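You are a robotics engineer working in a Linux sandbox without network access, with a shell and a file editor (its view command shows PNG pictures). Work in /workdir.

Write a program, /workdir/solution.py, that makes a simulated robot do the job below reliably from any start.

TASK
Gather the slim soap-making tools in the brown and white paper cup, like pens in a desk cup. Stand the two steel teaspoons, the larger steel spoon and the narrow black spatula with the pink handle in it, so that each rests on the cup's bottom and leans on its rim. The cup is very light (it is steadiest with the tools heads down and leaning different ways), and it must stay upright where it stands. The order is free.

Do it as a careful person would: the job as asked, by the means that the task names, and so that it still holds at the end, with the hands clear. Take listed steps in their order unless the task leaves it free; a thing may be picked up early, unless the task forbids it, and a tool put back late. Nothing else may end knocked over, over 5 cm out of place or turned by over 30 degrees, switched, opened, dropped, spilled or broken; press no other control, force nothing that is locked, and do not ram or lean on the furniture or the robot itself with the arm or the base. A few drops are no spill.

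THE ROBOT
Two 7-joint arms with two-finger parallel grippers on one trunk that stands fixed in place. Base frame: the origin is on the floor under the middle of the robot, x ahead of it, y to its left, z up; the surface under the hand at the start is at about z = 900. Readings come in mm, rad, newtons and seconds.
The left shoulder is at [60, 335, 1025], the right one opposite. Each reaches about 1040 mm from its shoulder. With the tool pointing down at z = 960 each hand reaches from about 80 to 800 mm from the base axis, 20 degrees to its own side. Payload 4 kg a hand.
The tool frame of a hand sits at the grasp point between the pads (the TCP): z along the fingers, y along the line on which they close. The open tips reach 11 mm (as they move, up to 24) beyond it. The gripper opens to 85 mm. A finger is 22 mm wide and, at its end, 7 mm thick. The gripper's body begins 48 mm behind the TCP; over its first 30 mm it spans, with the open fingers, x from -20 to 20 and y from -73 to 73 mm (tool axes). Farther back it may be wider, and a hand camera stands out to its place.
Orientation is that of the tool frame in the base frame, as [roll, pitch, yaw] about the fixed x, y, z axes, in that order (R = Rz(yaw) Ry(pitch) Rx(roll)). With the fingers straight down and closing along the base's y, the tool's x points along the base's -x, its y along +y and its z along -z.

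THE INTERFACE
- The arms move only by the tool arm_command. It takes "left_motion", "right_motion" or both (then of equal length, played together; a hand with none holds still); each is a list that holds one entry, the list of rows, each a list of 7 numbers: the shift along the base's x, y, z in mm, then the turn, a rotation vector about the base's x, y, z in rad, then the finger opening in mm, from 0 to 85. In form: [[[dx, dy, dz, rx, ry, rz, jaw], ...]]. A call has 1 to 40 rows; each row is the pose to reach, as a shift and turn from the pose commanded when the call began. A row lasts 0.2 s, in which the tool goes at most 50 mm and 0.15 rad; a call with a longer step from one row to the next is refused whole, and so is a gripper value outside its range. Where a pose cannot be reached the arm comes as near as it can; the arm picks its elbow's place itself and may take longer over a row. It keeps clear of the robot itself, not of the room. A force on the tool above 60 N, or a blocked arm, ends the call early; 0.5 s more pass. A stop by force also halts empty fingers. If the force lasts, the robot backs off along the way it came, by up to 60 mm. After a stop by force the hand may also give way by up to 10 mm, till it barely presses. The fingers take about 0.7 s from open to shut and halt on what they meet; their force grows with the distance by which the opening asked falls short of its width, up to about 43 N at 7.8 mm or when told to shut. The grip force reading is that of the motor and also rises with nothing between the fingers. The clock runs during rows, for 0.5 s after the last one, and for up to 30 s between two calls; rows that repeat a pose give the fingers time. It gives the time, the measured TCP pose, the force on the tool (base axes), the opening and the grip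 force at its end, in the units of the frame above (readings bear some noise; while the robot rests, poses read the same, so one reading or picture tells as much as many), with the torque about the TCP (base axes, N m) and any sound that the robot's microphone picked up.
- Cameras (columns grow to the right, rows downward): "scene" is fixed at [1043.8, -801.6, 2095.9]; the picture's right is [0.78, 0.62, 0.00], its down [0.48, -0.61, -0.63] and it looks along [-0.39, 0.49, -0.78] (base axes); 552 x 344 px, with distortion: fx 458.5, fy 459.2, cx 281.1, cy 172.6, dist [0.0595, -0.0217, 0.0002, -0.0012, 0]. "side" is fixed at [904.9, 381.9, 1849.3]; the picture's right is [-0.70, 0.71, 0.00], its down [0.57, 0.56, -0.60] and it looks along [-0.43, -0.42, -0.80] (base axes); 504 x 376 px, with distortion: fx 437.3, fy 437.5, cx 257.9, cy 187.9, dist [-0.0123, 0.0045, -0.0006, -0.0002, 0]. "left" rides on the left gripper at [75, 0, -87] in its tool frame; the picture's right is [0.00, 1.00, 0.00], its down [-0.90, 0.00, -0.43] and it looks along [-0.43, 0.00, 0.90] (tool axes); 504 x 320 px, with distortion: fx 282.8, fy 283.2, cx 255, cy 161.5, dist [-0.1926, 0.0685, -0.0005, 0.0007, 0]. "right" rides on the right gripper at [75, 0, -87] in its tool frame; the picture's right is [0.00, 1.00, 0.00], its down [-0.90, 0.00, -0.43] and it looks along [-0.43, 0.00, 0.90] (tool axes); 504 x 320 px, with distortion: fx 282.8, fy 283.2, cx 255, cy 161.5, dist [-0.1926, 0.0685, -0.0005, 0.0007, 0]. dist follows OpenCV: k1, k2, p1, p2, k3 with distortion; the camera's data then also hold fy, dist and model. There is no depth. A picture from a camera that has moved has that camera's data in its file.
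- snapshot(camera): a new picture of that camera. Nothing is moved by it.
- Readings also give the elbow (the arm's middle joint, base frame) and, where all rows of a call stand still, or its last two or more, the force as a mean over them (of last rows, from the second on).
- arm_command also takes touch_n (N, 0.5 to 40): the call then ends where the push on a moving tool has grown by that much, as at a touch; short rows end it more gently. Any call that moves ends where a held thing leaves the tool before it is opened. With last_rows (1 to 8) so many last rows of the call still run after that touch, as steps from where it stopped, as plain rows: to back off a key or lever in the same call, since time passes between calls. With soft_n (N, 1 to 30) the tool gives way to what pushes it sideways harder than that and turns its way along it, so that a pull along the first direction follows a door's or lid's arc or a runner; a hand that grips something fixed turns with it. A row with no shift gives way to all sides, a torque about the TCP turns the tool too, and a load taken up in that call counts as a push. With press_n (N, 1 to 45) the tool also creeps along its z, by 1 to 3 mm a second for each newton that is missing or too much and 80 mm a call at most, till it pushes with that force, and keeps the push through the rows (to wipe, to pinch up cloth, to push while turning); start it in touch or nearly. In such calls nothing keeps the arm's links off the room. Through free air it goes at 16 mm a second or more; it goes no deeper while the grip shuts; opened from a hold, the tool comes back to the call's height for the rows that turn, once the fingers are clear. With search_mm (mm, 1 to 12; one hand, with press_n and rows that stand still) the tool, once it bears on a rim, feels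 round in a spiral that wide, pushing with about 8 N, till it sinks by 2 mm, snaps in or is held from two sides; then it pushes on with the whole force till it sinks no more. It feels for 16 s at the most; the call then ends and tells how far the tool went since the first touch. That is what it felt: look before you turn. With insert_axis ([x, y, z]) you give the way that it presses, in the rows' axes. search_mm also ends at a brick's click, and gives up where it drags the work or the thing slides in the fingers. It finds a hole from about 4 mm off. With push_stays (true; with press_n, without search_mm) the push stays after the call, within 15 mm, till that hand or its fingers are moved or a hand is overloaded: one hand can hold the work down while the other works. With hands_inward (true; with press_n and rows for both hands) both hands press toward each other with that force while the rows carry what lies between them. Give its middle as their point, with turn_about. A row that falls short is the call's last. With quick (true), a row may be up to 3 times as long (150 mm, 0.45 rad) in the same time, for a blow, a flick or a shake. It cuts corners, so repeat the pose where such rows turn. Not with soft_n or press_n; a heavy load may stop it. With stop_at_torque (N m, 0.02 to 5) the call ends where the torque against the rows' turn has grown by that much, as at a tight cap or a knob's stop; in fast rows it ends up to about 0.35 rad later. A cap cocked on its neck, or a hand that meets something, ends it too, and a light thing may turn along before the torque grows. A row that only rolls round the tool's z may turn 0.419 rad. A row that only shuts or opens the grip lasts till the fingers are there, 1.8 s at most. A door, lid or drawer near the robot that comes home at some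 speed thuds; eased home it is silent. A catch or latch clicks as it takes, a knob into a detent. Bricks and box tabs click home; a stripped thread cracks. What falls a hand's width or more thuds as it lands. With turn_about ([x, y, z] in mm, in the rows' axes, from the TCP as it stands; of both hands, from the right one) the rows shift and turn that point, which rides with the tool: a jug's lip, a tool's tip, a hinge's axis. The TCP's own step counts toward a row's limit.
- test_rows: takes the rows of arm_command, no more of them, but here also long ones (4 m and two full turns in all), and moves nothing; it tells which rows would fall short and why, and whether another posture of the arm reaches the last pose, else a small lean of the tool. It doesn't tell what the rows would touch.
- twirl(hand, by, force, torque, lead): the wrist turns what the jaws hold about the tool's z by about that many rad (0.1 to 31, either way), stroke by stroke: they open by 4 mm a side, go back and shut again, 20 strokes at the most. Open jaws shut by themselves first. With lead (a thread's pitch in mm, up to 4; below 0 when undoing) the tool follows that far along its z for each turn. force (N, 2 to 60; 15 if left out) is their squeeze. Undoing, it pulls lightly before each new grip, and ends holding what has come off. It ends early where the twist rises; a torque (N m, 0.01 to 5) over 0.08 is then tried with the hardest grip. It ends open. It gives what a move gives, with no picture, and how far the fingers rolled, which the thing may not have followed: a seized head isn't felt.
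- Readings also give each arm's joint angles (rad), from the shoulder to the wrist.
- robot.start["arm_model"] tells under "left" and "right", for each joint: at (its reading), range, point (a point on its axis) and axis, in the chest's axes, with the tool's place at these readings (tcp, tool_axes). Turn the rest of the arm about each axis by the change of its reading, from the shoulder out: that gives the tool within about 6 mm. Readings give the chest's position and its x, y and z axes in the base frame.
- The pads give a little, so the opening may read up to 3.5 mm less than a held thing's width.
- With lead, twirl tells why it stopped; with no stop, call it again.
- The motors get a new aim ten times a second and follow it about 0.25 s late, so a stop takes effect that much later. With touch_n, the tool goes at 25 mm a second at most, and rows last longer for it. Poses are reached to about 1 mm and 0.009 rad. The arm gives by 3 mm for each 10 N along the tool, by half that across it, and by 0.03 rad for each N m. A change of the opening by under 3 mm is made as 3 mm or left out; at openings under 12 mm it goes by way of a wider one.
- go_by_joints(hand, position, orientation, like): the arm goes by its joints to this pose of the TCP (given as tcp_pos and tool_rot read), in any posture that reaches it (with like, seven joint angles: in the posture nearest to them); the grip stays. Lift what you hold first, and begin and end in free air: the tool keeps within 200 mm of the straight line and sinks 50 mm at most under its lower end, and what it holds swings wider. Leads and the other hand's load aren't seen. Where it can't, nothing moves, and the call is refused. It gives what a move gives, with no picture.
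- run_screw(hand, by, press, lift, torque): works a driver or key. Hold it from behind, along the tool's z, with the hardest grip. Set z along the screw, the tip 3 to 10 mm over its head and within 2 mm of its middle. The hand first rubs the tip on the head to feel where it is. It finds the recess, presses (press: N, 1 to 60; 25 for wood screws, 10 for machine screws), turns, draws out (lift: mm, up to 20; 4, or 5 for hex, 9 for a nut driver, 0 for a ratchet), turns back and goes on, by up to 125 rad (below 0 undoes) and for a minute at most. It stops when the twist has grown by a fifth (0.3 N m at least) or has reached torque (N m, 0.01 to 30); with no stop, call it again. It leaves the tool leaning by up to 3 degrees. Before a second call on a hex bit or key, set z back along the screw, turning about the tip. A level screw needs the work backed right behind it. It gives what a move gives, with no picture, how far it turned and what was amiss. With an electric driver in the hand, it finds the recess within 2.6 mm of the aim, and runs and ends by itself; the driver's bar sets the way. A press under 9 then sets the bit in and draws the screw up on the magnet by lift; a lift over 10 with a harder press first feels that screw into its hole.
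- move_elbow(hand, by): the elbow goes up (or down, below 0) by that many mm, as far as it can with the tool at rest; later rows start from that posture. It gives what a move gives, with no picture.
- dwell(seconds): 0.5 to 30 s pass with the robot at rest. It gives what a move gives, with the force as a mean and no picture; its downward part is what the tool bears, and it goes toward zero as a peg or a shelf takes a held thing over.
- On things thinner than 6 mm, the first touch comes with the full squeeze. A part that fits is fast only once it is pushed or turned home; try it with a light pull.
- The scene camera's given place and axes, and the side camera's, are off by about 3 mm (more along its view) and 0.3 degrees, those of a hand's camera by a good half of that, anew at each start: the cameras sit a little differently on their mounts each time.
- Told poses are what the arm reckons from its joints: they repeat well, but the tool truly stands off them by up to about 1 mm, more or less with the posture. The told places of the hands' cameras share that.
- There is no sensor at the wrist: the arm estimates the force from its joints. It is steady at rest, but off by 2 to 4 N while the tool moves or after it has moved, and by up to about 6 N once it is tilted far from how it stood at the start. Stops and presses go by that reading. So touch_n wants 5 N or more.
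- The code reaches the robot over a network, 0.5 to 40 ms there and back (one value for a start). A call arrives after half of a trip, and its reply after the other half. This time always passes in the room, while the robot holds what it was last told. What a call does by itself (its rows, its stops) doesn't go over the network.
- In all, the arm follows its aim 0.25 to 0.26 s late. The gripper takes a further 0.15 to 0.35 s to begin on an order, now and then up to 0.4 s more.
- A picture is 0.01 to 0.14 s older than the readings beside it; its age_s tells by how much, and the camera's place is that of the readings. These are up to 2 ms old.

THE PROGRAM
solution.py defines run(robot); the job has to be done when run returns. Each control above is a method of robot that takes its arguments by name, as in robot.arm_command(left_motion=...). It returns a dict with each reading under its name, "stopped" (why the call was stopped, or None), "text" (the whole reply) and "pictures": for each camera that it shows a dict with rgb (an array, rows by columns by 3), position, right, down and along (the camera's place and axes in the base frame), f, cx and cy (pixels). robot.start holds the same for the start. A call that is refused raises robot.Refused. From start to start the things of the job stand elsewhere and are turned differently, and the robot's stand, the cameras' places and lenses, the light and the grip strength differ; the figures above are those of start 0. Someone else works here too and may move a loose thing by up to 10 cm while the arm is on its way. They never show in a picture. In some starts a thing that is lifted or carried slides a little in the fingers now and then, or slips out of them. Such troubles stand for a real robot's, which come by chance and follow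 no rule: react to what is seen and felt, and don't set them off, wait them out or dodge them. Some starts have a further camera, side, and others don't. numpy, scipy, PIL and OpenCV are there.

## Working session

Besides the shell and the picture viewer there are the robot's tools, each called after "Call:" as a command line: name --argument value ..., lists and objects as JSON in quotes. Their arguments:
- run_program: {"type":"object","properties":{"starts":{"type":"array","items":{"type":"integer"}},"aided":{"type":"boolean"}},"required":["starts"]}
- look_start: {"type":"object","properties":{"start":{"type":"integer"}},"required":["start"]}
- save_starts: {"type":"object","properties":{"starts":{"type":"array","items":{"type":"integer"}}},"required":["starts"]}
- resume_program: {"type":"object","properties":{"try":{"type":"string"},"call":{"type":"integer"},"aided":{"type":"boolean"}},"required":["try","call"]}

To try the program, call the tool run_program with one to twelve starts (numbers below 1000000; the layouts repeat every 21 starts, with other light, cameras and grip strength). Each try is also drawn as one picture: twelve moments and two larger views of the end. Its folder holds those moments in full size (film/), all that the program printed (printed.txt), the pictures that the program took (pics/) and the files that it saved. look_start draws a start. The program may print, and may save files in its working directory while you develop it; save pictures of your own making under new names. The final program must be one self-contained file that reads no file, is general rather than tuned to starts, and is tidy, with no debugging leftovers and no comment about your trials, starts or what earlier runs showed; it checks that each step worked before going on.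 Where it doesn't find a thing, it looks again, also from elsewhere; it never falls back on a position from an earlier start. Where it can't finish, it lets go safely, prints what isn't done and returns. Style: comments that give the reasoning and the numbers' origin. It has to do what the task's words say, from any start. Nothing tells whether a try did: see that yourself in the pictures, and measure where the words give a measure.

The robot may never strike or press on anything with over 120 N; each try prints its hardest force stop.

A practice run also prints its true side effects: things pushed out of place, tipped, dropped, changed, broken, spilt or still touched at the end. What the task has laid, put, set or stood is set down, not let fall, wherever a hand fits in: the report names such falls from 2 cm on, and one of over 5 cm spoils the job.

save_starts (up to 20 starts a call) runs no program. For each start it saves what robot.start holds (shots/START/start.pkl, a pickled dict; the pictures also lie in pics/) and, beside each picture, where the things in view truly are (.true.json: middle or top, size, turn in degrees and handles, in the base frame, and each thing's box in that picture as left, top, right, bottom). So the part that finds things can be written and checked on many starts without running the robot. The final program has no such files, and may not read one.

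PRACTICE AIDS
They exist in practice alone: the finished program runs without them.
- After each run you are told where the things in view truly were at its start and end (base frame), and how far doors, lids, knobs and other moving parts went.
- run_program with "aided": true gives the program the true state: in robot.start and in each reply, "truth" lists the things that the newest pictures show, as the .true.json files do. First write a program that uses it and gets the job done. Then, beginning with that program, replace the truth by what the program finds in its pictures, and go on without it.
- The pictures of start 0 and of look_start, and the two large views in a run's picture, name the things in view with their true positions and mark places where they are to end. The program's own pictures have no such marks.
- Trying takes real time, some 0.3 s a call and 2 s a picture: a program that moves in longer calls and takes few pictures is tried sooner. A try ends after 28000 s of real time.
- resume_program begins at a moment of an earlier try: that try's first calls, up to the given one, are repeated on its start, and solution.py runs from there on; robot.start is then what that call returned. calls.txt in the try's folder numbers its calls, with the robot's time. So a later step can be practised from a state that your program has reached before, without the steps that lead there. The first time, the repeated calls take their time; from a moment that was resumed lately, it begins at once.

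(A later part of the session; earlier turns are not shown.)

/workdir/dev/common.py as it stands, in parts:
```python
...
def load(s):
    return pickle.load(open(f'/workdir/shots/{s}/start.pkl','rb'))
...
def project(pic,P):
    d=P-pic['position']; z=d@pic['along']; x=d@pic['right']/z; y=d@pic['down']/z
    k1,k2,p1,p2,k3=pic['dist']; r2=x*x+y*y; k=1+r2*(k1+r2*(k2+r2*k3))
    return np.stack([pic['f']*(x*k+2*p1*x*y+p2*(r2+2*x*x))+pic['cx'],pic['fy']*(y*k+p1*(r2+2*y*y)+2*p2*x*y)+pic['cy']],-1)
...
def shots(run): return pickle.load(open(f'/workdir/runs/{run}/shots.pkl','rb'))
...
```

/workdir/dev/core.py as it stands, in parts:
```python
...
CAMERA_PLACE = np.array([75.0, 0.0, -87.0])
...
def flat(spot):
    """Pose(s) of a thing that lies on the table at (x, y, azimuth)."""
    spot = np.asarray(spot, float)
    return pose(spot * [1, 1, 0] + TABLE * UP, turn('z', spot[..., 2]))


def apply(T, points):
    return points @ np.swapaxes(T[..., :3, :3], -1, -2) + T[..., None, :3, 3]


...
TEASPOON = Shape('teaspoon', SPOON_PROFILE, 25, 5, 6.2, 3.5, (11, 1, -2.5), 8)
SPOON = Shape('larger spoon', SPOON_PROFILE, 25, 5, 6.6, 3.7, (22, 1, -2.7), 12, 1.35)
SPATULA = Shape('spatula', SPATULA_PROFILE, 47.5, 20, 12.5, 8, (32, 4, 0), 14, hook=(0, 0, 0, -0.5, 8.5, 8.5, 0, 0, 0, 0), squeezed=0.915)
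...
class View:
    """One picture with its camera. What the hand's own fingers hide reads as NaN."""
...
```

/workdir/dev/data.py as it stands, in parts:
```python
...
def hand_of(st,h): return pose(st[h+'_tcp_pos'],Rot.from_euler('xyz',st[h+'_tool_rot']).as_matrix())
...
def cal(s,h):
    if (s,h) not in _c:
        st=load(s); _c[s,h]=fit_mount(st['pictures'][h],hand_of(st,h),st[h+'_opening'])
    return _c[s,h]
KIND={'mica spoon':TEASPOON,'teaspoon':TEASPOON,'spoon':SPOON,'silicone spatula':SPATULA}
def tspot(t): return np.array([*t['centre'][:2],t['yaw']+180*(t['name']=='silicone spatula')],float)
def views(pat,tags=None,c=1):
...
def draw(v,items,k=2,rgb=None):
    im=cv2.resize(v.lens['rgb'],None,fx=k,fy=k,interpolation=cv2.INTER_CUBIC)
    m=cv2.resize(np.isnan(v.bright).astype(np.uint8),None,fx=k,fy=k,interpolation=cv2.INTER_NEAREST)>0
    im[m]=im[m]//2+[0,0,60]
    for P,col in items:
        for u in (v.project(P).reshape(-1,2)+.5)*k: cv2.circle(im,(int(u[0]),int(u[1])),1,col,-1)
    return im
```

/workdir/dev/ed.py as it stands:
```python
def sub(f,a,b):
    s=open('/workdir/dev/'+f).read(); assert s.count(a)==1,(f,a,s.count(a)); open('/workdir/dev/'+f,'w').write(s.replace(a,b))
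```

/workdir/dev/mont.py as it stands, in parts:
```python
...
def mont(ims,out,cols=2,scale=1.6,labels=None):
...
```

View /workdir/runs/021_start9/film.png

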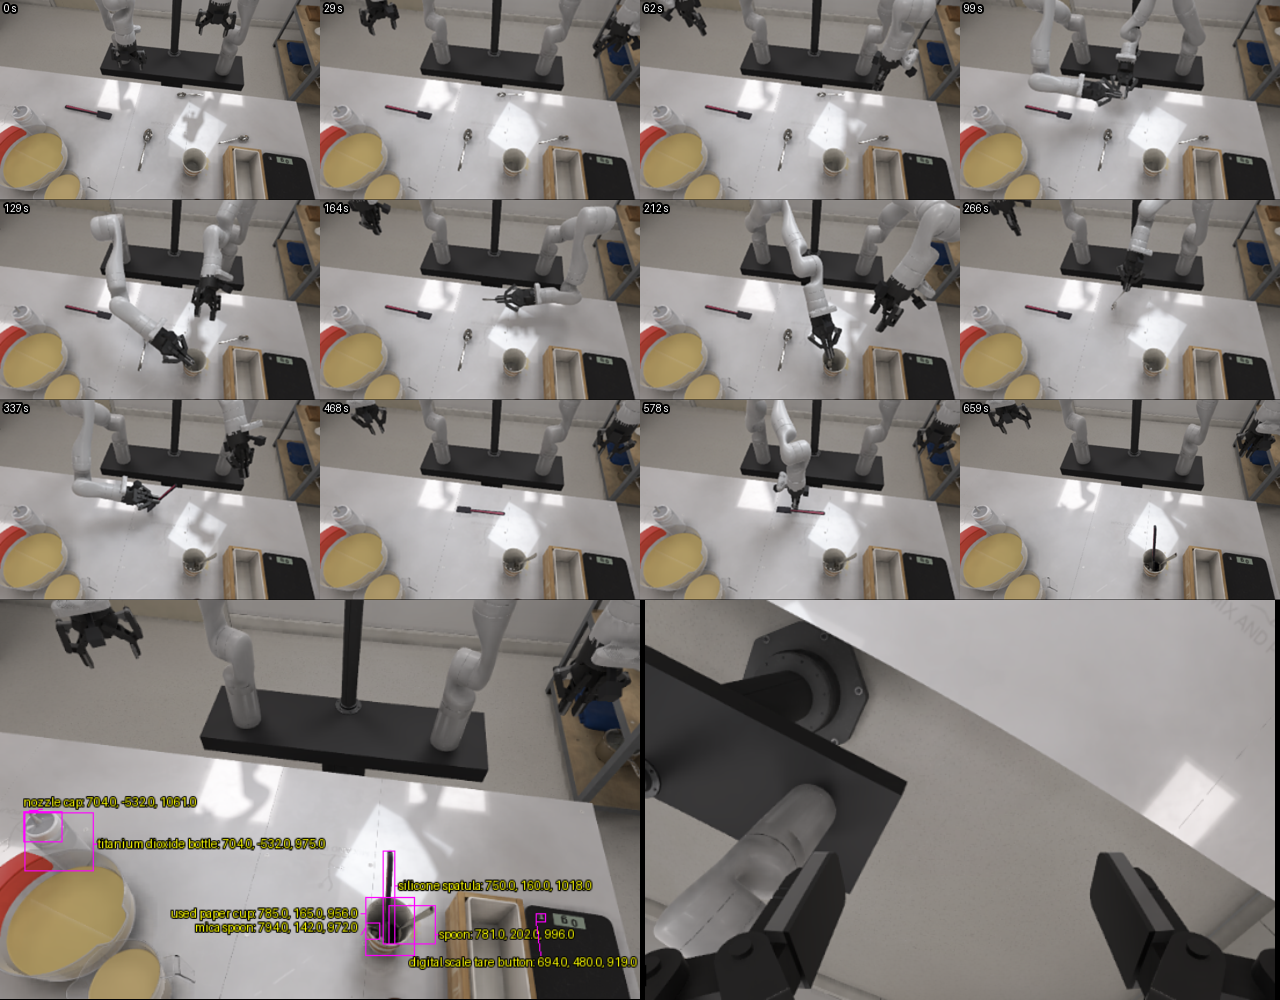

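```bash
cd /workdir/runs; grep -v "watch \[\|STOP arm_command stopped in row .* the force on" 021_start9/log.txt | cut -c1-200 | tail -22; echo; grep -v "  watch \[\|STOP arm_command stopped in row .* the force on" 021_start13/log.txt | cut -c1-200; cat ../dev/data.py ../dev/mont.py
```

```text
 546.8 setback the spatula does not keep still #141
 548.7 fill spatula 0.51 0.35 right tilt -1 cam -1 True #141
 557.3 touch 6.61 True #145
 557.3 setback the fingers did not come down on the table #145
 559.2 fill spatula 0.38 0.61 right tilt -1 cam -1 False #145
 562.7 setback the spatula has moved #147
 564.7 fill spatula 0.35 0.38 right tilt 1 cam 1 False #147
 583.0 touch -0.09 True #151
 585.0 shut right open 12.7 E [ 1.4  0.1 -0.9] tilt -0.2 #152
 587.0 meet 1.99 [ 580.  -60. 1000.] az -80 pitch 50 phi 85 #152
 603.9 held right open 12.7 E [ 1.9  0.8 -0.3] tilt 0.07 E [1.3 0.8 0.3] tilt 2.16 #153
 610.5 taken left open 7.2 E [1.5 1.2 1.2] tilt 0.05 #154
 618.0 watch_from 3.22 off -19 elev 27 far 329 #154
 628.2 cup [783.2 168.1] 0.99 err [0.2 3.1] #155
 628.2 held left open 7.2 E [0.7 1.6 0.7] tilt 0.1 E [ 2.1  0.6 -0.4] tilt 0.62 #155
 629.9 cup [783.3 167.9] 0.99 err [0.3 2.9] #156
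 629.9 over left open 7.2 E [ 1.8 -0.3  0.1] tilt 0.15 E [ 2.7  0.5 -0.1] tilt 0.23 #156
 637.2 down 0.43 left open 7.2 E [3.1 1.2 0.3] tilt 0.81 @ cup [783.0, 166.0] tilt 0 | mica r26 az-69 z67 foot-4 t77 | teas r30 az-21 z68 foot-3 t81 | spoo r36 az95 z91 foot-4 t77 | sili r10 az37 z117
 639.0 leant left open 7.2 E [ 2.6  0.7 -0.7] tilt 0.35 @ cup [784.0, 166.0] tilt 0 | mica r26 az-69 z67 foot-3 t77 | teas r29 az-22 z68 foot-3 t81 | spoo r36 az98 z91 foot-4 t76 | sili r6 az135 z118 
 643.9 cup [785.4 169.1] 0.99 err [0.4 4.1] #159
 643.9 after 0.3 @ cup [785.0, 165.0] tilt 0 | mica r25 az-69 z67 foot-3 t77 | teas r29 az-22 z68 foot-3 t81 | spoo r37 az96 z91 foot-4 t76 | sili r35 az-172 z113 foot-3 t92 #159
 659.1 END real 702 cup [785.0, 165.0] tilt 0 | mica r25 az-69 z67 foot-3 t77 | teas r29 az-22 z68 foot-3 t81 | spoo r37 az96 z91 foot-4 t76 | sili r35 az-172 z113 foot-3 t92

  46.9 found spatula 1.98 [ 441.9 -367.9   49.7] #13
  46.9 found larger spoon 1.65 [ 678.1 -175.4  192.7] #13
  46.9 found teaspoon 1.61 [415.2  86.8 250.2] #13
  46.9 found teaspoon 1.35 [479.1 290.2 138. ] #13
  46.9 survey cup [732.6 172.4] edge 370.0 [('tea', [415.0, 87.0, 250.0]), ('tea', [479.0, 290.0, 138.0]), ('lar', [678.0, -175.0, 193.0]), ('spa', [442.0, -368.0, 50.0])] #13
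  46.9 layout [-26. -64. 102. 104.] #13
  46.9 fill teaspoon 0.07 1.53 left tilt -1 cam -1 False #13
  64.8 rest up true 0 #16
  71.1 touch -0.99 True #18
  73.1 shut left open 6.0 E [-0.2 -0.9 -0.2] tilt 1.91 #19
  75.0 meet 2.56 [ 520.    0. 1000.] az 180 pitch 70 phi -65 #19
  89.9 held left open 6.0 E [-1.5 -0.5 -0.2] tilt 0.12 E [-0.8 -0.9  0.2] tilt 0.38 #20
  96.4 taken right open 3.2 E [-1.4 -0.6  0.8] tilt -2.7 #21
 109.6 watch_from 2.13 off 9 elev 39 far 270 #21
 109.6 route left 0.02 [array([-0.5,  0.1, -0.1,  1.3,  0. ,  1.8,  0.4]), array([-0.3, -0. , -0.3,  1.7,  0.8,  0.4,  0.1]), array([-0.2,  0.2, -0. ,  2.1,  1.5, -0.7, -0.2])] #21
 121.3 cup [732.7 170. ] 0.95 err [-0.3  0. ] #22
 121.3 held right open 3.2 E [-1.8 -1.2  1.4] tilt -1.75 E [-1.9 -1.   1.3] tilt -1.67 #22
 123.0 cup [732.7 170.1] 0.95 err [-0.3  0.1] #23
 123.0 over right open 3.2 E [-1.3 -0.9  1.9] tilt -2.31 E [0.3 0.2 0.3] tilt -1.03 #23
 130.3 down 0.25 right open 3.2 E [ 0.2 -0.1 -0.6] tilt -1.15 @ cup [733.0, 170.0] tilt 0 | teas r20 az-37 z72 foot2 t89 #24
 131.4 leant right open 3.2 E [-0.5  0.4 -0.3] tilt -0.69 @ cup [733.0, 170.0] tilt 0 | teas r25 az-32 z72 foot1 t85 #25
 135.7 cup [732.8 170.5] 0.94 err [-0.2  0.5] #26
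 135.7 after 0.3 @ cup [733.0, 170.0] tilt 0 | teas r29 az-22 z69 foot-2 t82 #26
 135.7 fill teaspoon 0.4 0.21 left tilt -1 cam -1 False #26
 151.3 rest up true 0 #29
 158.4 touch -0.99 True #32
 160.6 shut left open 6.0 E [-0.6  0.2  0. ] tilt 5.36 #33
 162.5 meet 0.88 [ 520.    0. 1000.] az 180 pitch 70 phi -55 #33
 172.1 held left open 6.0 E [-0.8  0.2  0.1] tilt 0.12 E [-0.8  0.7  0.6] tilt 2.57 #34
 178.6 taken right open 3.2 E [-0.3  1.4  1.4] tilt -2.46 #35
 194.6 watch_from 2.43 off 5 elev 39 far 330 #35
 207.4 cup [732.4 170.6] 0.92 err [-0.6  0.6] #36
 207.4 held right open 3.2 E [-1.   0.9  1.9] tilt -2.02 E [-2.5  0.2  1.7] tilt -2.0 #36
 209.2 cup [732.5 170.6] 0.92 err [-0.5  0.6] #37
 209.2 over right open 3.2 E [-2.6  0.9  1.3] tilt -1.99 E [-0.4  0.5  0.9] tilt -1.5 #37
 217.0 down 1.03 right open 3.2 E [-1.   0.1  1.3] tilt -2.22 @ cup [733.0, 170.0] tilt 0 | mica r11 az-105 z74 foot4 t88 | teas r29 az-22 z69 foot-2 t82 #38
 218.5 leant right open 3.2 E [-0.8 -0.4  1. ] tilt -1.37 @ cup [733.0, 170.0] tilt 0 | mica r19 az-78 z73 foot2 t80 | teas r29 az-22 z69 foot-2 t82 #39
 222.6 cup [732.4 170.5] 0.94 err [-0.6  0.5] #40
 222.6 after 0.3 @ cup [733.0, 170.0] tilt 0 | mica r25 az-67 z67 foot-4 t76 | teas r29 az-22 z69 foot-2 t82 #40
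 222.6 fill larger spoon 0.23 1.84 right tilt -1 cam -1 False #40
 235.0 rest up true 0 #44
 242.5 touch -1.19 True #47
 244.7 shut right open 7.2 E [0.2 0.3 0.7] tilt -0.12 #48
 246.4 meet 2.87 [ 520.    0. 1000.] az 180 pitch 70 phi 85 #48
 261.6 held right open 7.2 E [-0.1 -0.8 -0.3] tilt 0.01 E [ 0.1 -1.1  0.7] tilt 6.07 #49
 268.3 taken left open 3.2 E [ 0.3 -0.2 -1.9] tilt 0.85 #50
 283.2 REFUSED go_by_joints it found no way there; nothing moved
 287.4 watch_from 1.94 off -2 elev 38 far 270 #50
 293.9 cup [733.1 169.1] 0.93 err [ 0.1 -0.9] #51
 293.9 held left open 3.2 E [-0.2  0.3 -1.7] tilt 0.66 E [ 0.1 -1.3 -1.7] tilt 0.82 #51
 296.3 cup [733.2 168.9] 0.93 err [ 0.2 -1.1] #52
 296.3 over left open 3.2 E [ 0.  -1.5 -1.7] tilt 0.37 E [ 1.   0.6 -1.7] tilt 0.12 #52
 303.7 down 0.3 left open 3.2 E [ 0.8  0.5 -2.1] tilt 0.02 @ cup [733.0, 170.0] tilt 0 | mica r25 az-67 z67 foot-4 t76 | teas r29 az-22 z69 foot-2 t82 | spoo r15 az106 z96 foot1 t90 #53
 305.8 leant left open 3.2 E [ 1.3  0.3 -1.2] tilt 0.04 @ cup [733.0, 170.0] tilt 0 | mica r25 az-67 z67 foot-4 t76 | teas r29 az-22 z69 foot-2 t82 | spoo r35 az95 z92 foot-3 t78 #54
 311.3 cup [733.  169.4] 0.96 err [-0.  -0.6] #55
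 311.3 after 0.28 @ cup [733.0, 170.0] tilt 0 | mica r25 az-63 z67 foot-4 t76 | teas r29 az-20 z69 foot-2 t82 | spoo r37 az95 z91 foot-4 t77 #55
 311.3 fill spatula 0.38 0.2 right tilt -1 cam -1 False #55
 343.3 setback the spatula has moved #65
 345.2 fill spatula 0.16 0.34 right tilt -1 cam -1 False #65
 348.4 setback the spatula has moved #67
 350.3 fill spatula 0.41 0.34 right tilt -1 cam -1 False #67
 357.7 setback the spatula has moved #73
 359.6 fill spatula 0.31 0.43 right tilt -1 cam -1 True #73
 367.4 touch 5.91 True #78
 367.4 setback the fingers did not come down on the table #78
 369.2 fill spatula 0.53 0.32 right tilt 12 cam -1 False #78
 378.1 touch -1.06 True #82
 380.4 shut right open 12.4 E [-4.  -0.8 -0.2] tilt -0.17 #83
 382.3 meet 1.19 [ 520.    0. 1000.] az 180 pitch 70 phi 55 #83
 392.0 held right open 12.4 E [-5.9 -0.2 -0.5] tilt 0.38 E [-6.4  0.1 -2.7] tilt -4.13 #84
 399.6 setback the right arm fell short of a pose #84
 425.1 laid [530.   0. -90.] #84
 425.1 fill spatula 0.35 0.19 right tilt -1 cam -1 False #84
 445.0 setback the spatula has moved #90
 446.9 fill spatula 0.35 1.45 left tilt -1 cam -1 True #90
 460.1 setback the spatula has moved #96
 462.1 fill spatula 0.34 0.39 right tilt -1 cam -1 False #96
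 486.9 setback the spatula does not keep still #112
 488.7 fill spatula 0.4 0.36 right tilt -1 cam -1 False #112
 501.8 touch -1.19 True #120
 504.0 missed 5.6 #120
 504.0 setback the fingers did not close on the handle of the spatula #120
 507.1 fill spatula 0.61 0.47 right tilt 1 cam 1 True #120
 521.3 setback the spatula is no longer where it was #123
 609.5 found spatula 1.14 [541.7   7.2 270. ] #140
 609.5 fill spatula 0.46 0.37 right tilt 1 cam 1 False #140
 625.3 touch -1.29 True #144
 627.5 shut right open 7.2 E [-7.1  0.8 11.8] tilt 89.61 #145
 629.3 meet 2.79 [ 520.    0. 1000.] az 180 pitch 50 phi 65 #145
 647.0 held right open 7.2 E [-6.9 -0.4 10.9] tilt 40.13 E [-7.6 -0.5 11.1] tilt 40.43 #146
 654.6 setback the right arm fell short of a pose #146
 675.8 laid [530.   0.  60.] #146
 675.8 fill spatula 0.77 0.51 right tilt -1 cam -1 False #146
 712.8 setback the spatula does not keep still #162
 714.8 fill spatula 0.25 2.01 left tilt -1 cam -1 True #162
 740.7 setback the spatula does not keep still #178
 742.5 fill spatula 0.52 0.46 right tilt 1 cam 1 False #178
 775.3 setback the spatula does not keep still #194
 777.1 fill spatula 0.43 0.33 right tilt 12 cam -1 False #194
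 794.4 touch -1.16 True #198
 796.6 shut right open 12.4 E [-3.4 -1.1  0.3] tilt 179.71 #199
 798.6 meet 2.27 [ 520.    0. 1000.] az -140 pitch 50 phi 85 #199
 809.1 REFUSED go_by_joints it found no way there; nothing moved
 813.0 held right open 12.4 E [-4.4  0.2 -0.7] tilt 67.99 E [-4.7  0.2 -3.1] tilt 63.59 #200
 819.8 taken left open 7.2 E [-3.9 -0.1 -0.1] tilt 59.44 #201
 830.9 REFUSED go_by_joints it found no way there; nothing moved
 835.2 watch_from 2.89 off -27 elev 26 far 270 #201
 850.1 cup [732.5 169.7] 0.99 err [-0.5 -0.3] #202
 850.1 held left open 7.2 E [-4.3  0.7 -0.4] tilt 0.31 E [-1.5 -0.3  1.2] tilt -0.69 #202
 852.5 cup [732.7 169.6] 0.99 err [-0.3 -0.4] #203
 852.5 over left open 7.2 E [-1.8 -0.5  1.3] tilt 0.77 E [-1.6 -0.9  0.9] tilt 1.03 #203
 860.0 down 0.43 left open 7.2 E [-2.  -1.   0.5] tilt 0.8 @ cup [733.0, 170.0] tilt 0 | mica r25 az-63 z67 foot-4 t76 | teas r29 az-12 z68 foot-3 t83 | spoo r37 az95 z91 foot-4 t77 | sili r6 az39 z12
 864.1 leant left open 7.2 E [-1.8 -0.2  1. ] tilt 2.71 @ cup [733.0, 170.0] tilt 0 | mica r25 az-67 z67 foot-4 t77 | teas r29 az-12 z68 foot-3 t84 | spoo r37 az95 z91 foot-4 t77 | sili r32 az-171 z11
 869.0 cup [731.9 170.2] 0.99 err [-1.1  0.2] #206
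 869.0 after 0.3 @ cup [733.0, 170.0] tilt 0 | mica r25 az-67 z67 foot-4 t77 | teas r29 az-12 z68 foot-3 t84 | spoo r37 az95 z91 foot-4 t77 | sili r32 az-171 z116 foot-1 t91 #206
 886.8 END real 919 cup [733.0, 170.0] tilt 0 | mica r25 az-67 z67 foot-4 t77 | teas r29 az-12 z68 foot-3 t84 | spoo r37 az95 z91 foot-4 t77 | sili r32 az-171 z116 foot-1 t91
import glob,os,pickle,numpy as np,time,warnings
from common import load,truth,shots
from mont import mont
exec(open('/workdir/dev/core.py').read())
np.set_printoptions(precision=2,suppress=True,linewidth=200)
def hand_of(st,h): return pose(st[h+'_tcp_pos'],Rot.from_euler('xyz',st[h+'_tool_rot']).as_matrix())
_c={}
def cal(s,h):
    if (s,h) not in _c:
        st=load(s); _c[s,h]=fit_mount(st['pictures'][h],hand_of(st,h),st[h+'_opening'])
    return _c[s,h]
KIND={'mica spoon':TEASPOON,'teaspoon':TEASPOON,'spoon':SPOON,'silicone spatula':SPATULA}
def tspot(t): return np.array([*t['centre'][:2],t['yaw']+180*(t['name']=='silicone spatula')],float)
def views(pat,tags=None,c=1):
    for run in sorted(glob.glob('/workdir/runs/'+pat)):
        if not os.path.exists(run+'/shots.pkl'): continue
        s=int(run.split('start')[1])
        for i,sh in enumerate(shots(os.path.basename(run))):
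            h=sh['cam']
            if tags and sh['tag'] not in tags: continue
            v=View(sh['pic'],hand_of(sh['st'],h),cal(s,h) if c else CAMERA_PLACE,sh['st'][h+'_opening']) if h in('left','right') else View(sh['pic'])
            yield os.path.basename(run),i,s,sh,v
def draw(v,items,k=2,rgb=None):
    im=cv2.resize(v.lens['rgb'],None,fx=k,fy=k,interpolation=cv2.INTER_CUBIC)
    m=cv2.resize(np.isnan(v.bright).astype(np.uint8),None,fx=k,fy=k,interpolation=cv2.INTER_NEAREST)>0
    im[m]=im[m]//2+[0,0,60]
    for P,col in items:
        for u in (v.project(P).reshape(-1,2)+.5)*k: cv2.circle(im,(int(u[0]),int(u[1])),1,col,-1)
    return im
import sys,pickle,numpy as np,cv2
def mont(ims,out,cols=2,scale=1.6,labels=None):
    ims=[cv2.resize(i,None,fx=scale,fy=scale,interpolation=cv2.INTER_CUBIC) for i in ims]
    H=max(i.shape[0] for i in ims);W=max(i.shape[1] for i in ims)
    rows=(len(ims)+cols-1)//cols; M=np.zeros((rows*H,cols*W,3),np.uint8)
    for k,i in enumerate(ims):
        if i.ndim==2: i=np.dstack([i]*3)
        i=np.ascontiguousarray(i)
        cv2.putText(i,str(labels[k] if labels else k),(4,18),0,.6,(255,0,0),2)
        M[k//cols*H:k//cols*H+i.shape[0],k%cols*W:k%cols*W+i.shape[1]]=i
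    cv2.imwrite(out,M[:,:,::-1])
if __name__=='__main__':
    S=pickle.load(open(f'/workdir/runs/{sys.argv[1]}/shots.pkl','rb'))
    idx=eval(sys.argv[2]) if len(sys.argv)>2 else range(len(S))
    mont([S[i]['pic']['rgb'] for i in idx],'/workdir/dev/m.png',int(sys.argv[3]) if len(sys.argv)>3 else 2,float(sys.argv[4]) if len(sys.argv)>4 else 1.6,[f"{i} {S[i]['tag']}" for i in idx])
```

```bash
cd /workdir/dev; python - <<'E'
from ed import sub
sub('data.py',"""            v=View(sh['pic'],hand_of(sh['st'],h),cal(s,h) if c else CAMERA_PLACE,sh['st'][h+'_opening']) if h in('left','right') else View(sh['pic'])
""","""            fing=[(hand_of(sh['st'],a),sh['st'][a+'_opening']) for a in ('left','right') if a==h or sh['tag'] in('held','over','after')]
            v=View(sh['pic'],hand_of(sh['st'],h),cal(s,h) if c else CAMERA_PLACE,fing) if h in('left','right') else View(sh['pic'])
""")
E
cat > t32.py <<'E'
from data import *
import sys
run=sys.argv[1]; idx=eval(sys.argv[2]); ims=[]; L=[]
SH={'teaspoon':TEASPOON,'larger spoon':SPOON,'spatula':SPATULA}
for r,i,s,sh,v in views(run):
    if i not in idx: continue
    items=[]
    if 'fitted' in sh:
        shape=SH[sh['shape']]; H=hand_of(sh['st'],sh['holder'])
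        items=[(apply(H@np.linalg.inv(sh['grasp']),shape.outline[::2]),(255,0,0)),(apply(H@np.linalg.inv(sh['fitted']),shape.outline[::2]),(0,255,0))]
    elif 'guess' in sh:
        shape=SH[sh['shape']]; items=[(apply(flat(sh['guess']),shape.outline),(255,0,0))]
        for t in sh['truth'] or []:
            if KIND.get(t['name']) is shape: items.append((apply(flat(tspot(t)),shape.outline),(0,255,0)))
    ims.append(draw(v,items)); L.append(f"{i} {sh['tag']}")
mont(ims,'m.png',int(sys.argv[3]) if len(sys.argv)>3 else 2,float(sys.argv[4]) if len(sys.argv)>4 else .7,L)
E
python t32.py 021_start9 "[56,58,59,62,63,73]"; grep -n "STOP\|TEST" ../runs/021_start13/log.txt | grep -v "the force on the tool changed" | cut -c1-260;  grep -n "STOP\|TEST" ../runs/021_start9/log.txt | grep -v "the force on the tool changed" | cut -c1-260
```

```text
(no output)
```

View /workdir/dev/m.png

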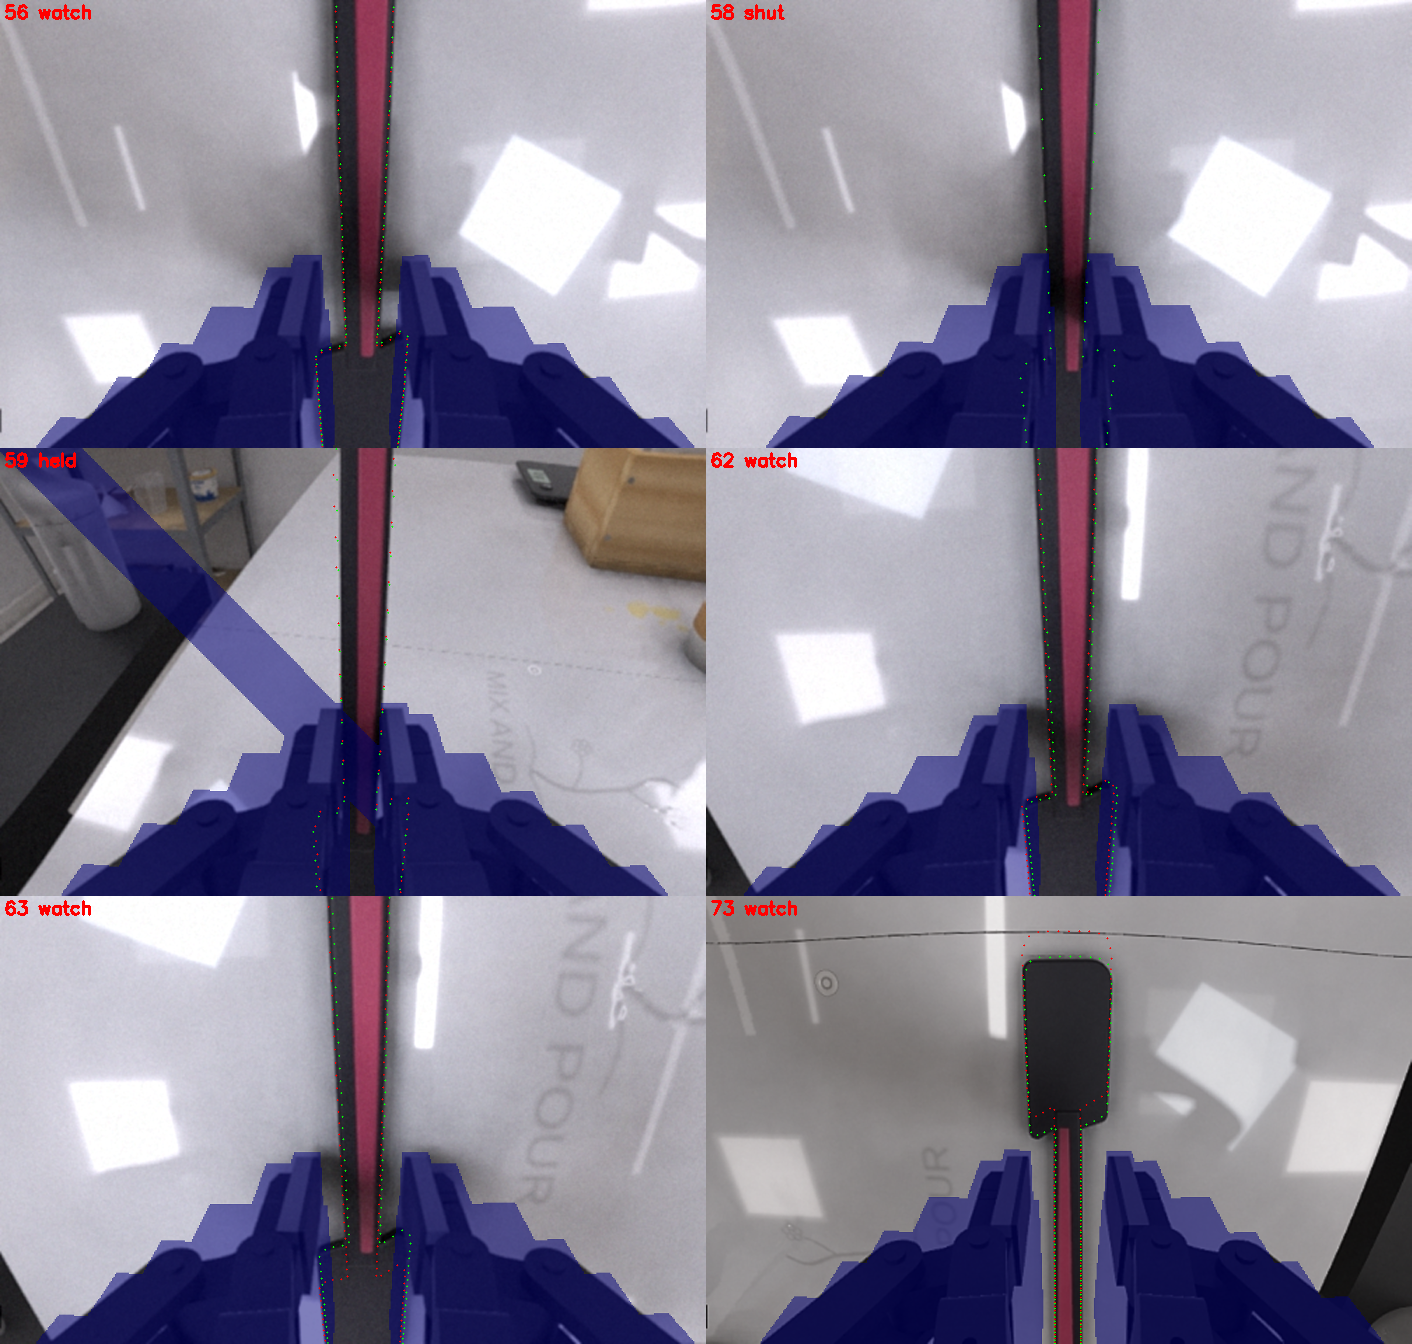

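```bash
cd /workdir/runs; head -c 600 021_start13/calls.txt; awk '$2>390 && $2<403 || $3>390 && $3<403' 021_start13/calls.txt | cut -c1-300; ls 021_start13 021_start13/film; cat ../dev/common.py
```

```text
1 3.4 s go_by_joints
2 7.8 s go_by_joints
3 12.2 s go_by_joints
4 12.2 s snapshot
5 14.2 s go_by_joints
6 14.2 s snapshot
7 15.7 s go_by_joints
8 15.7 s snapshot
9 18.0 s go_by_joints
10 18.0 s snapshot
11 20.1 s go_by_joints
12 20.1 s snapshot
13 22.1 s go_by_joints
14 22.1 s snapshot
15 25.2 s go_by_joints
16 29.6 s go_by_joints
17 34.0 s go_by_joints
18 34.0 s snapshot
19 36.1 s go_by_joints
20 36.1 s snapshot
21 38.2 s go_by_joints
22 38.2 s snapshot
23 39.9 s go_by_joints
24 39.9 s snapshot
25 41.2 s go_by_joints
26 41.3 s snapshot
27 44.0 s go_by_joints
28 44.0 s snapshot
29 46.9 s go_by263 392.0 s go_by_joints
264 392.0 s snapshot
265 394.4 s arm_command
266 395.9 s arm_command
267 398.3 s arm_command
268 399.6 s arm_command
021_start13:
calls.txt
film
film.png
log.txt
pics
printed.txt
scene.pkl
shots.pkl
solution.py

021_start13/film:
00_0s.png
01_40s.png
02_67s.png
03_110s.png
04_158s.png
05_227s.png
06_292s.png
07_403s.png
08_559s.png
09_726s.png
10_805s.png
11_887s.png
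import pickle, json, numpy as np, cv2, os
def load(s):
    return pickle.load(open(f'/workdir/shots/{s}/start.pkl','rb'))
def truth(s):
    T={}
    for c in ['scene','side','left','right']:
        f=f'/workdir/shots/{s}/pics/000_{c}.true.json'
        if os.path.exists(f):
            for t in json.load(open(f))['things']:
                T.setdefault(t['name'],t)
    return T
def project(pic,P):
    d=P-pic['position']; z=d@pic['along']; x=d@pic['right']/z; y=d@pic['down']/z
    k1,k2,p1,p2,k3=pic['dist']; r2=x*x+y*y; k=1+r2*(k1+r2*(k2+r2*k3))
    return np.stack([pic['f']*(x*k+2*p1*x*y+p2*(r2+2*x*x))+pic['cx'],pic['fy']*(y*k+p1*(r2+2*y*y)+2*p2*x*y)+pic['cy']],-1)
def plane(pic,o,a,b,ra,rb,res,grid=10):
    A=np.arange(ra[0],ra[1],res);B=np.arange(rb[1],rb[0],-res)
    P=np.array(o)+A[None,:,None]*np.array(a)+B[:,None,None]*np.array(b)
    uv=project(pic,P).astype(np.float32)
    im=cv2.remap(pic['rgb'],uv[...,0],uv[...,1],cv2.INTER_CUBIC)
    if grid:
        ov=im.copy()
        for g in range(-1000,2000,grid):
            if ra[0]<=g<ra[1]: x=int(round((g-ra[0])/res)); cv2.line(ov,(x,0),(x,9999),(0,0,255),1); cv2.putText(im,str(g),(x+1,10),0,.33,(200,0,0))
            if rb[0]<=g<rb[1]: y=int(round((rb[1]-g)/res)); cv2.line(ov,(0,y),(9999,y),(0,0,255),1); cv2.putText(im,str(g),(0,y-1),0,.33,(200,0,0))
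        im=cv2.addWeighted(im,.75,ov,.25,0)
    return im
def shots(run): return pickle.load(open(f'/workdir/runs/{run}/shots.pkl','rb'))
def uv(yaw): a=np.radians(yaw); return np.array([np.cos(a),np.sin(a),0]),np.array([-np.sin(a),np.cos(a),0])
_cal={}
def calib(s,h):
    from v0 import View,mount_error
    from kin0 import R_of
    if (s,h) not in _cal:
        st=load(s); _cal[s,h]=mount_error(View(st['pictures'][h]),np.array(st[h+'_tcp_pos']),R_of(st[h+'_tool_rot']),st[h+'_opening'])[0]
    return _cal[s,h]
```

```bash
cd /workdir/dev; python t32.py 021_start13 "[20,21,22,23,49,50,84,146,200]" 3 .55
```

```text
(no output)
```

View /workdir/dev/m.png

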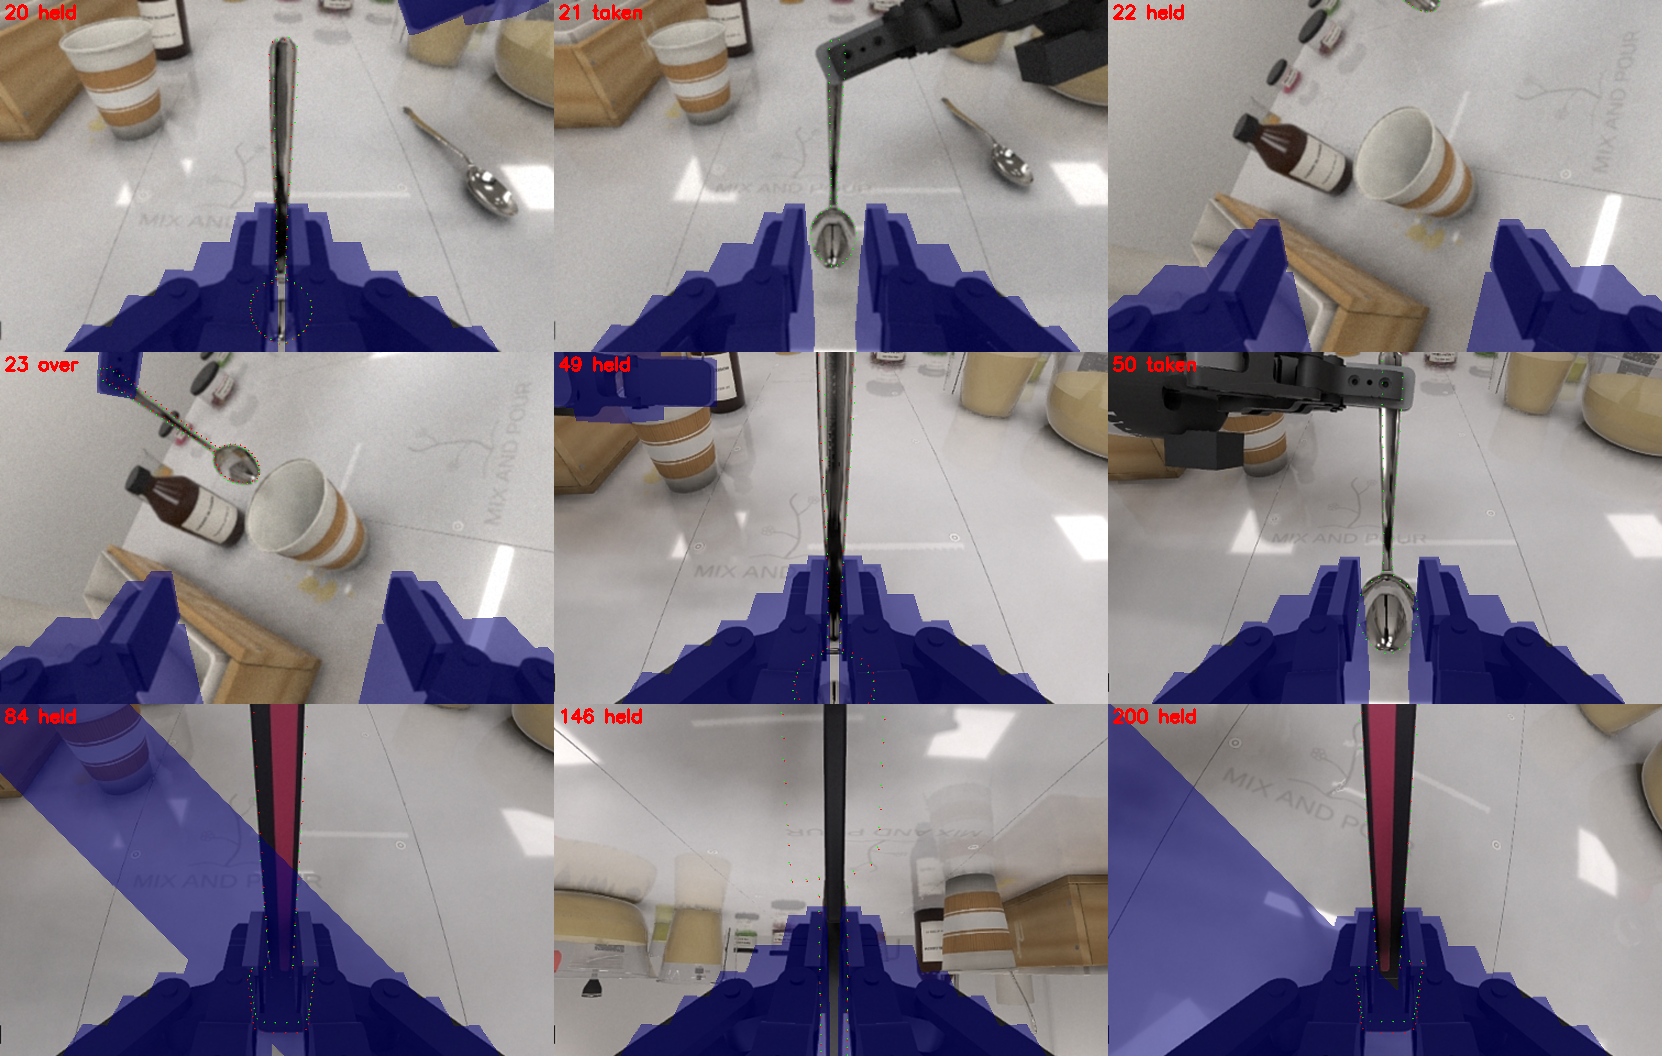

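```bash
cd /workdir/dev; ls ../runs/021_start9/film; cat > t33.py <<'E'
from data import *
from common import project
S=shots('021_start9'); st=load(9); pic=st['pictures']['scene']
sh=S[59]; H=hand_of(sh['st'],'right'); T=H@np.linalg.inv(sh['grasp'])
f=glob.glob('/workdir/runs/021_start9/film/*337s.png')[0]; im=cv2.imread(f)[:,:,::-1].copy(); print(im.shape,pic['rgb'].shape)
k=im.shape[1]/pic['rgb'].shape[1]; z=4
im=cv2.resize(im,None,fx=z,fy=z,interpolation=cv2.INTER_CUBIC)
for u in (project({a:np.array(b) for a,b in pic.items() if a!='rgb'},apply(T,SPATULA.outline))+.5)*k*z: cv2.circle(im,(int(u[0]),int(u[1])),1,(0,255,0),-1)
h,w=im.shape[:2]; cv2.imwrite('m.png',im[:h*2//3,w//4:w*4//5,::-1])
print([t for t in sh['truth'] if 'spat' in t['name']]); print(T)
for i in (58,59): print({k:v for k,v in S[i]['st'].items() if 'joint' in k or 'force' in k})
E
python t33.py; sed -n '/^2[0-9][0-9] 3[1-4][0-9]/p' ../runs/021_start9/calls.txt
```

```text
00_0s.png
01_29s.png
02_62s.png
03_99s.png
04_129s.png
05_164s.png
06_212s.png
07_266s.png
08_337s.png
09_468s.png
10_578s.png
11_659s.png
(400, 640, 3) (344, 552, 3)
[{'name': 'silicone spatula', 'centre': [521.0, -2.0, 1000.0], 'size': [235.0, 34.0, 8.0], 'yaw': 98.0, 'tilt': 56, 'foot_top_z': [899.0, 1100.0]}]
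[[   0.06    0.99    0.16  519.64]
 [  -0.34    0.17   -0.93    0.53]
 [  -0.94   -0.      0.34 1001.77]
 [   0.      0.      0.      1.  ]]
{'left_force': [0.3, 0.8, 0.0], 'left_mean force': [0.36, 0.92, -0.08], 'left_gripper_force': 0.1, 'left_joint angles': [-0.351, 0.077, 0.087, 1.285, -0.007, 1.782, -0.609], 'right_force': [-0.7, 0.2, -2.0], 'right_mean force': [-0.67, 0.22, -2.03], 'right_gripper_force': 24.4, 'right_joint angles': [0.04, 0.609, 0.038, 1.405, 0.0, 1.127, -1.686], "right joints allow a turn about the tool's z of": [2.094, -5.411]}
{'left_force': [2.2, 3.6, 3.7], 'left_gripper_force': 0.0, 'left_joint angles': [1.0, 0.11, -0.134, 1.981, 1.236, 0.916, -2.241], 'right_force': [1.4, 2.1, 2.6], 'right_gripper_force': 24.8, 'right_joint angles': [-0.01, 0.796, -0.052, 1.592, -1.211, 1.403, 2.377]}
```

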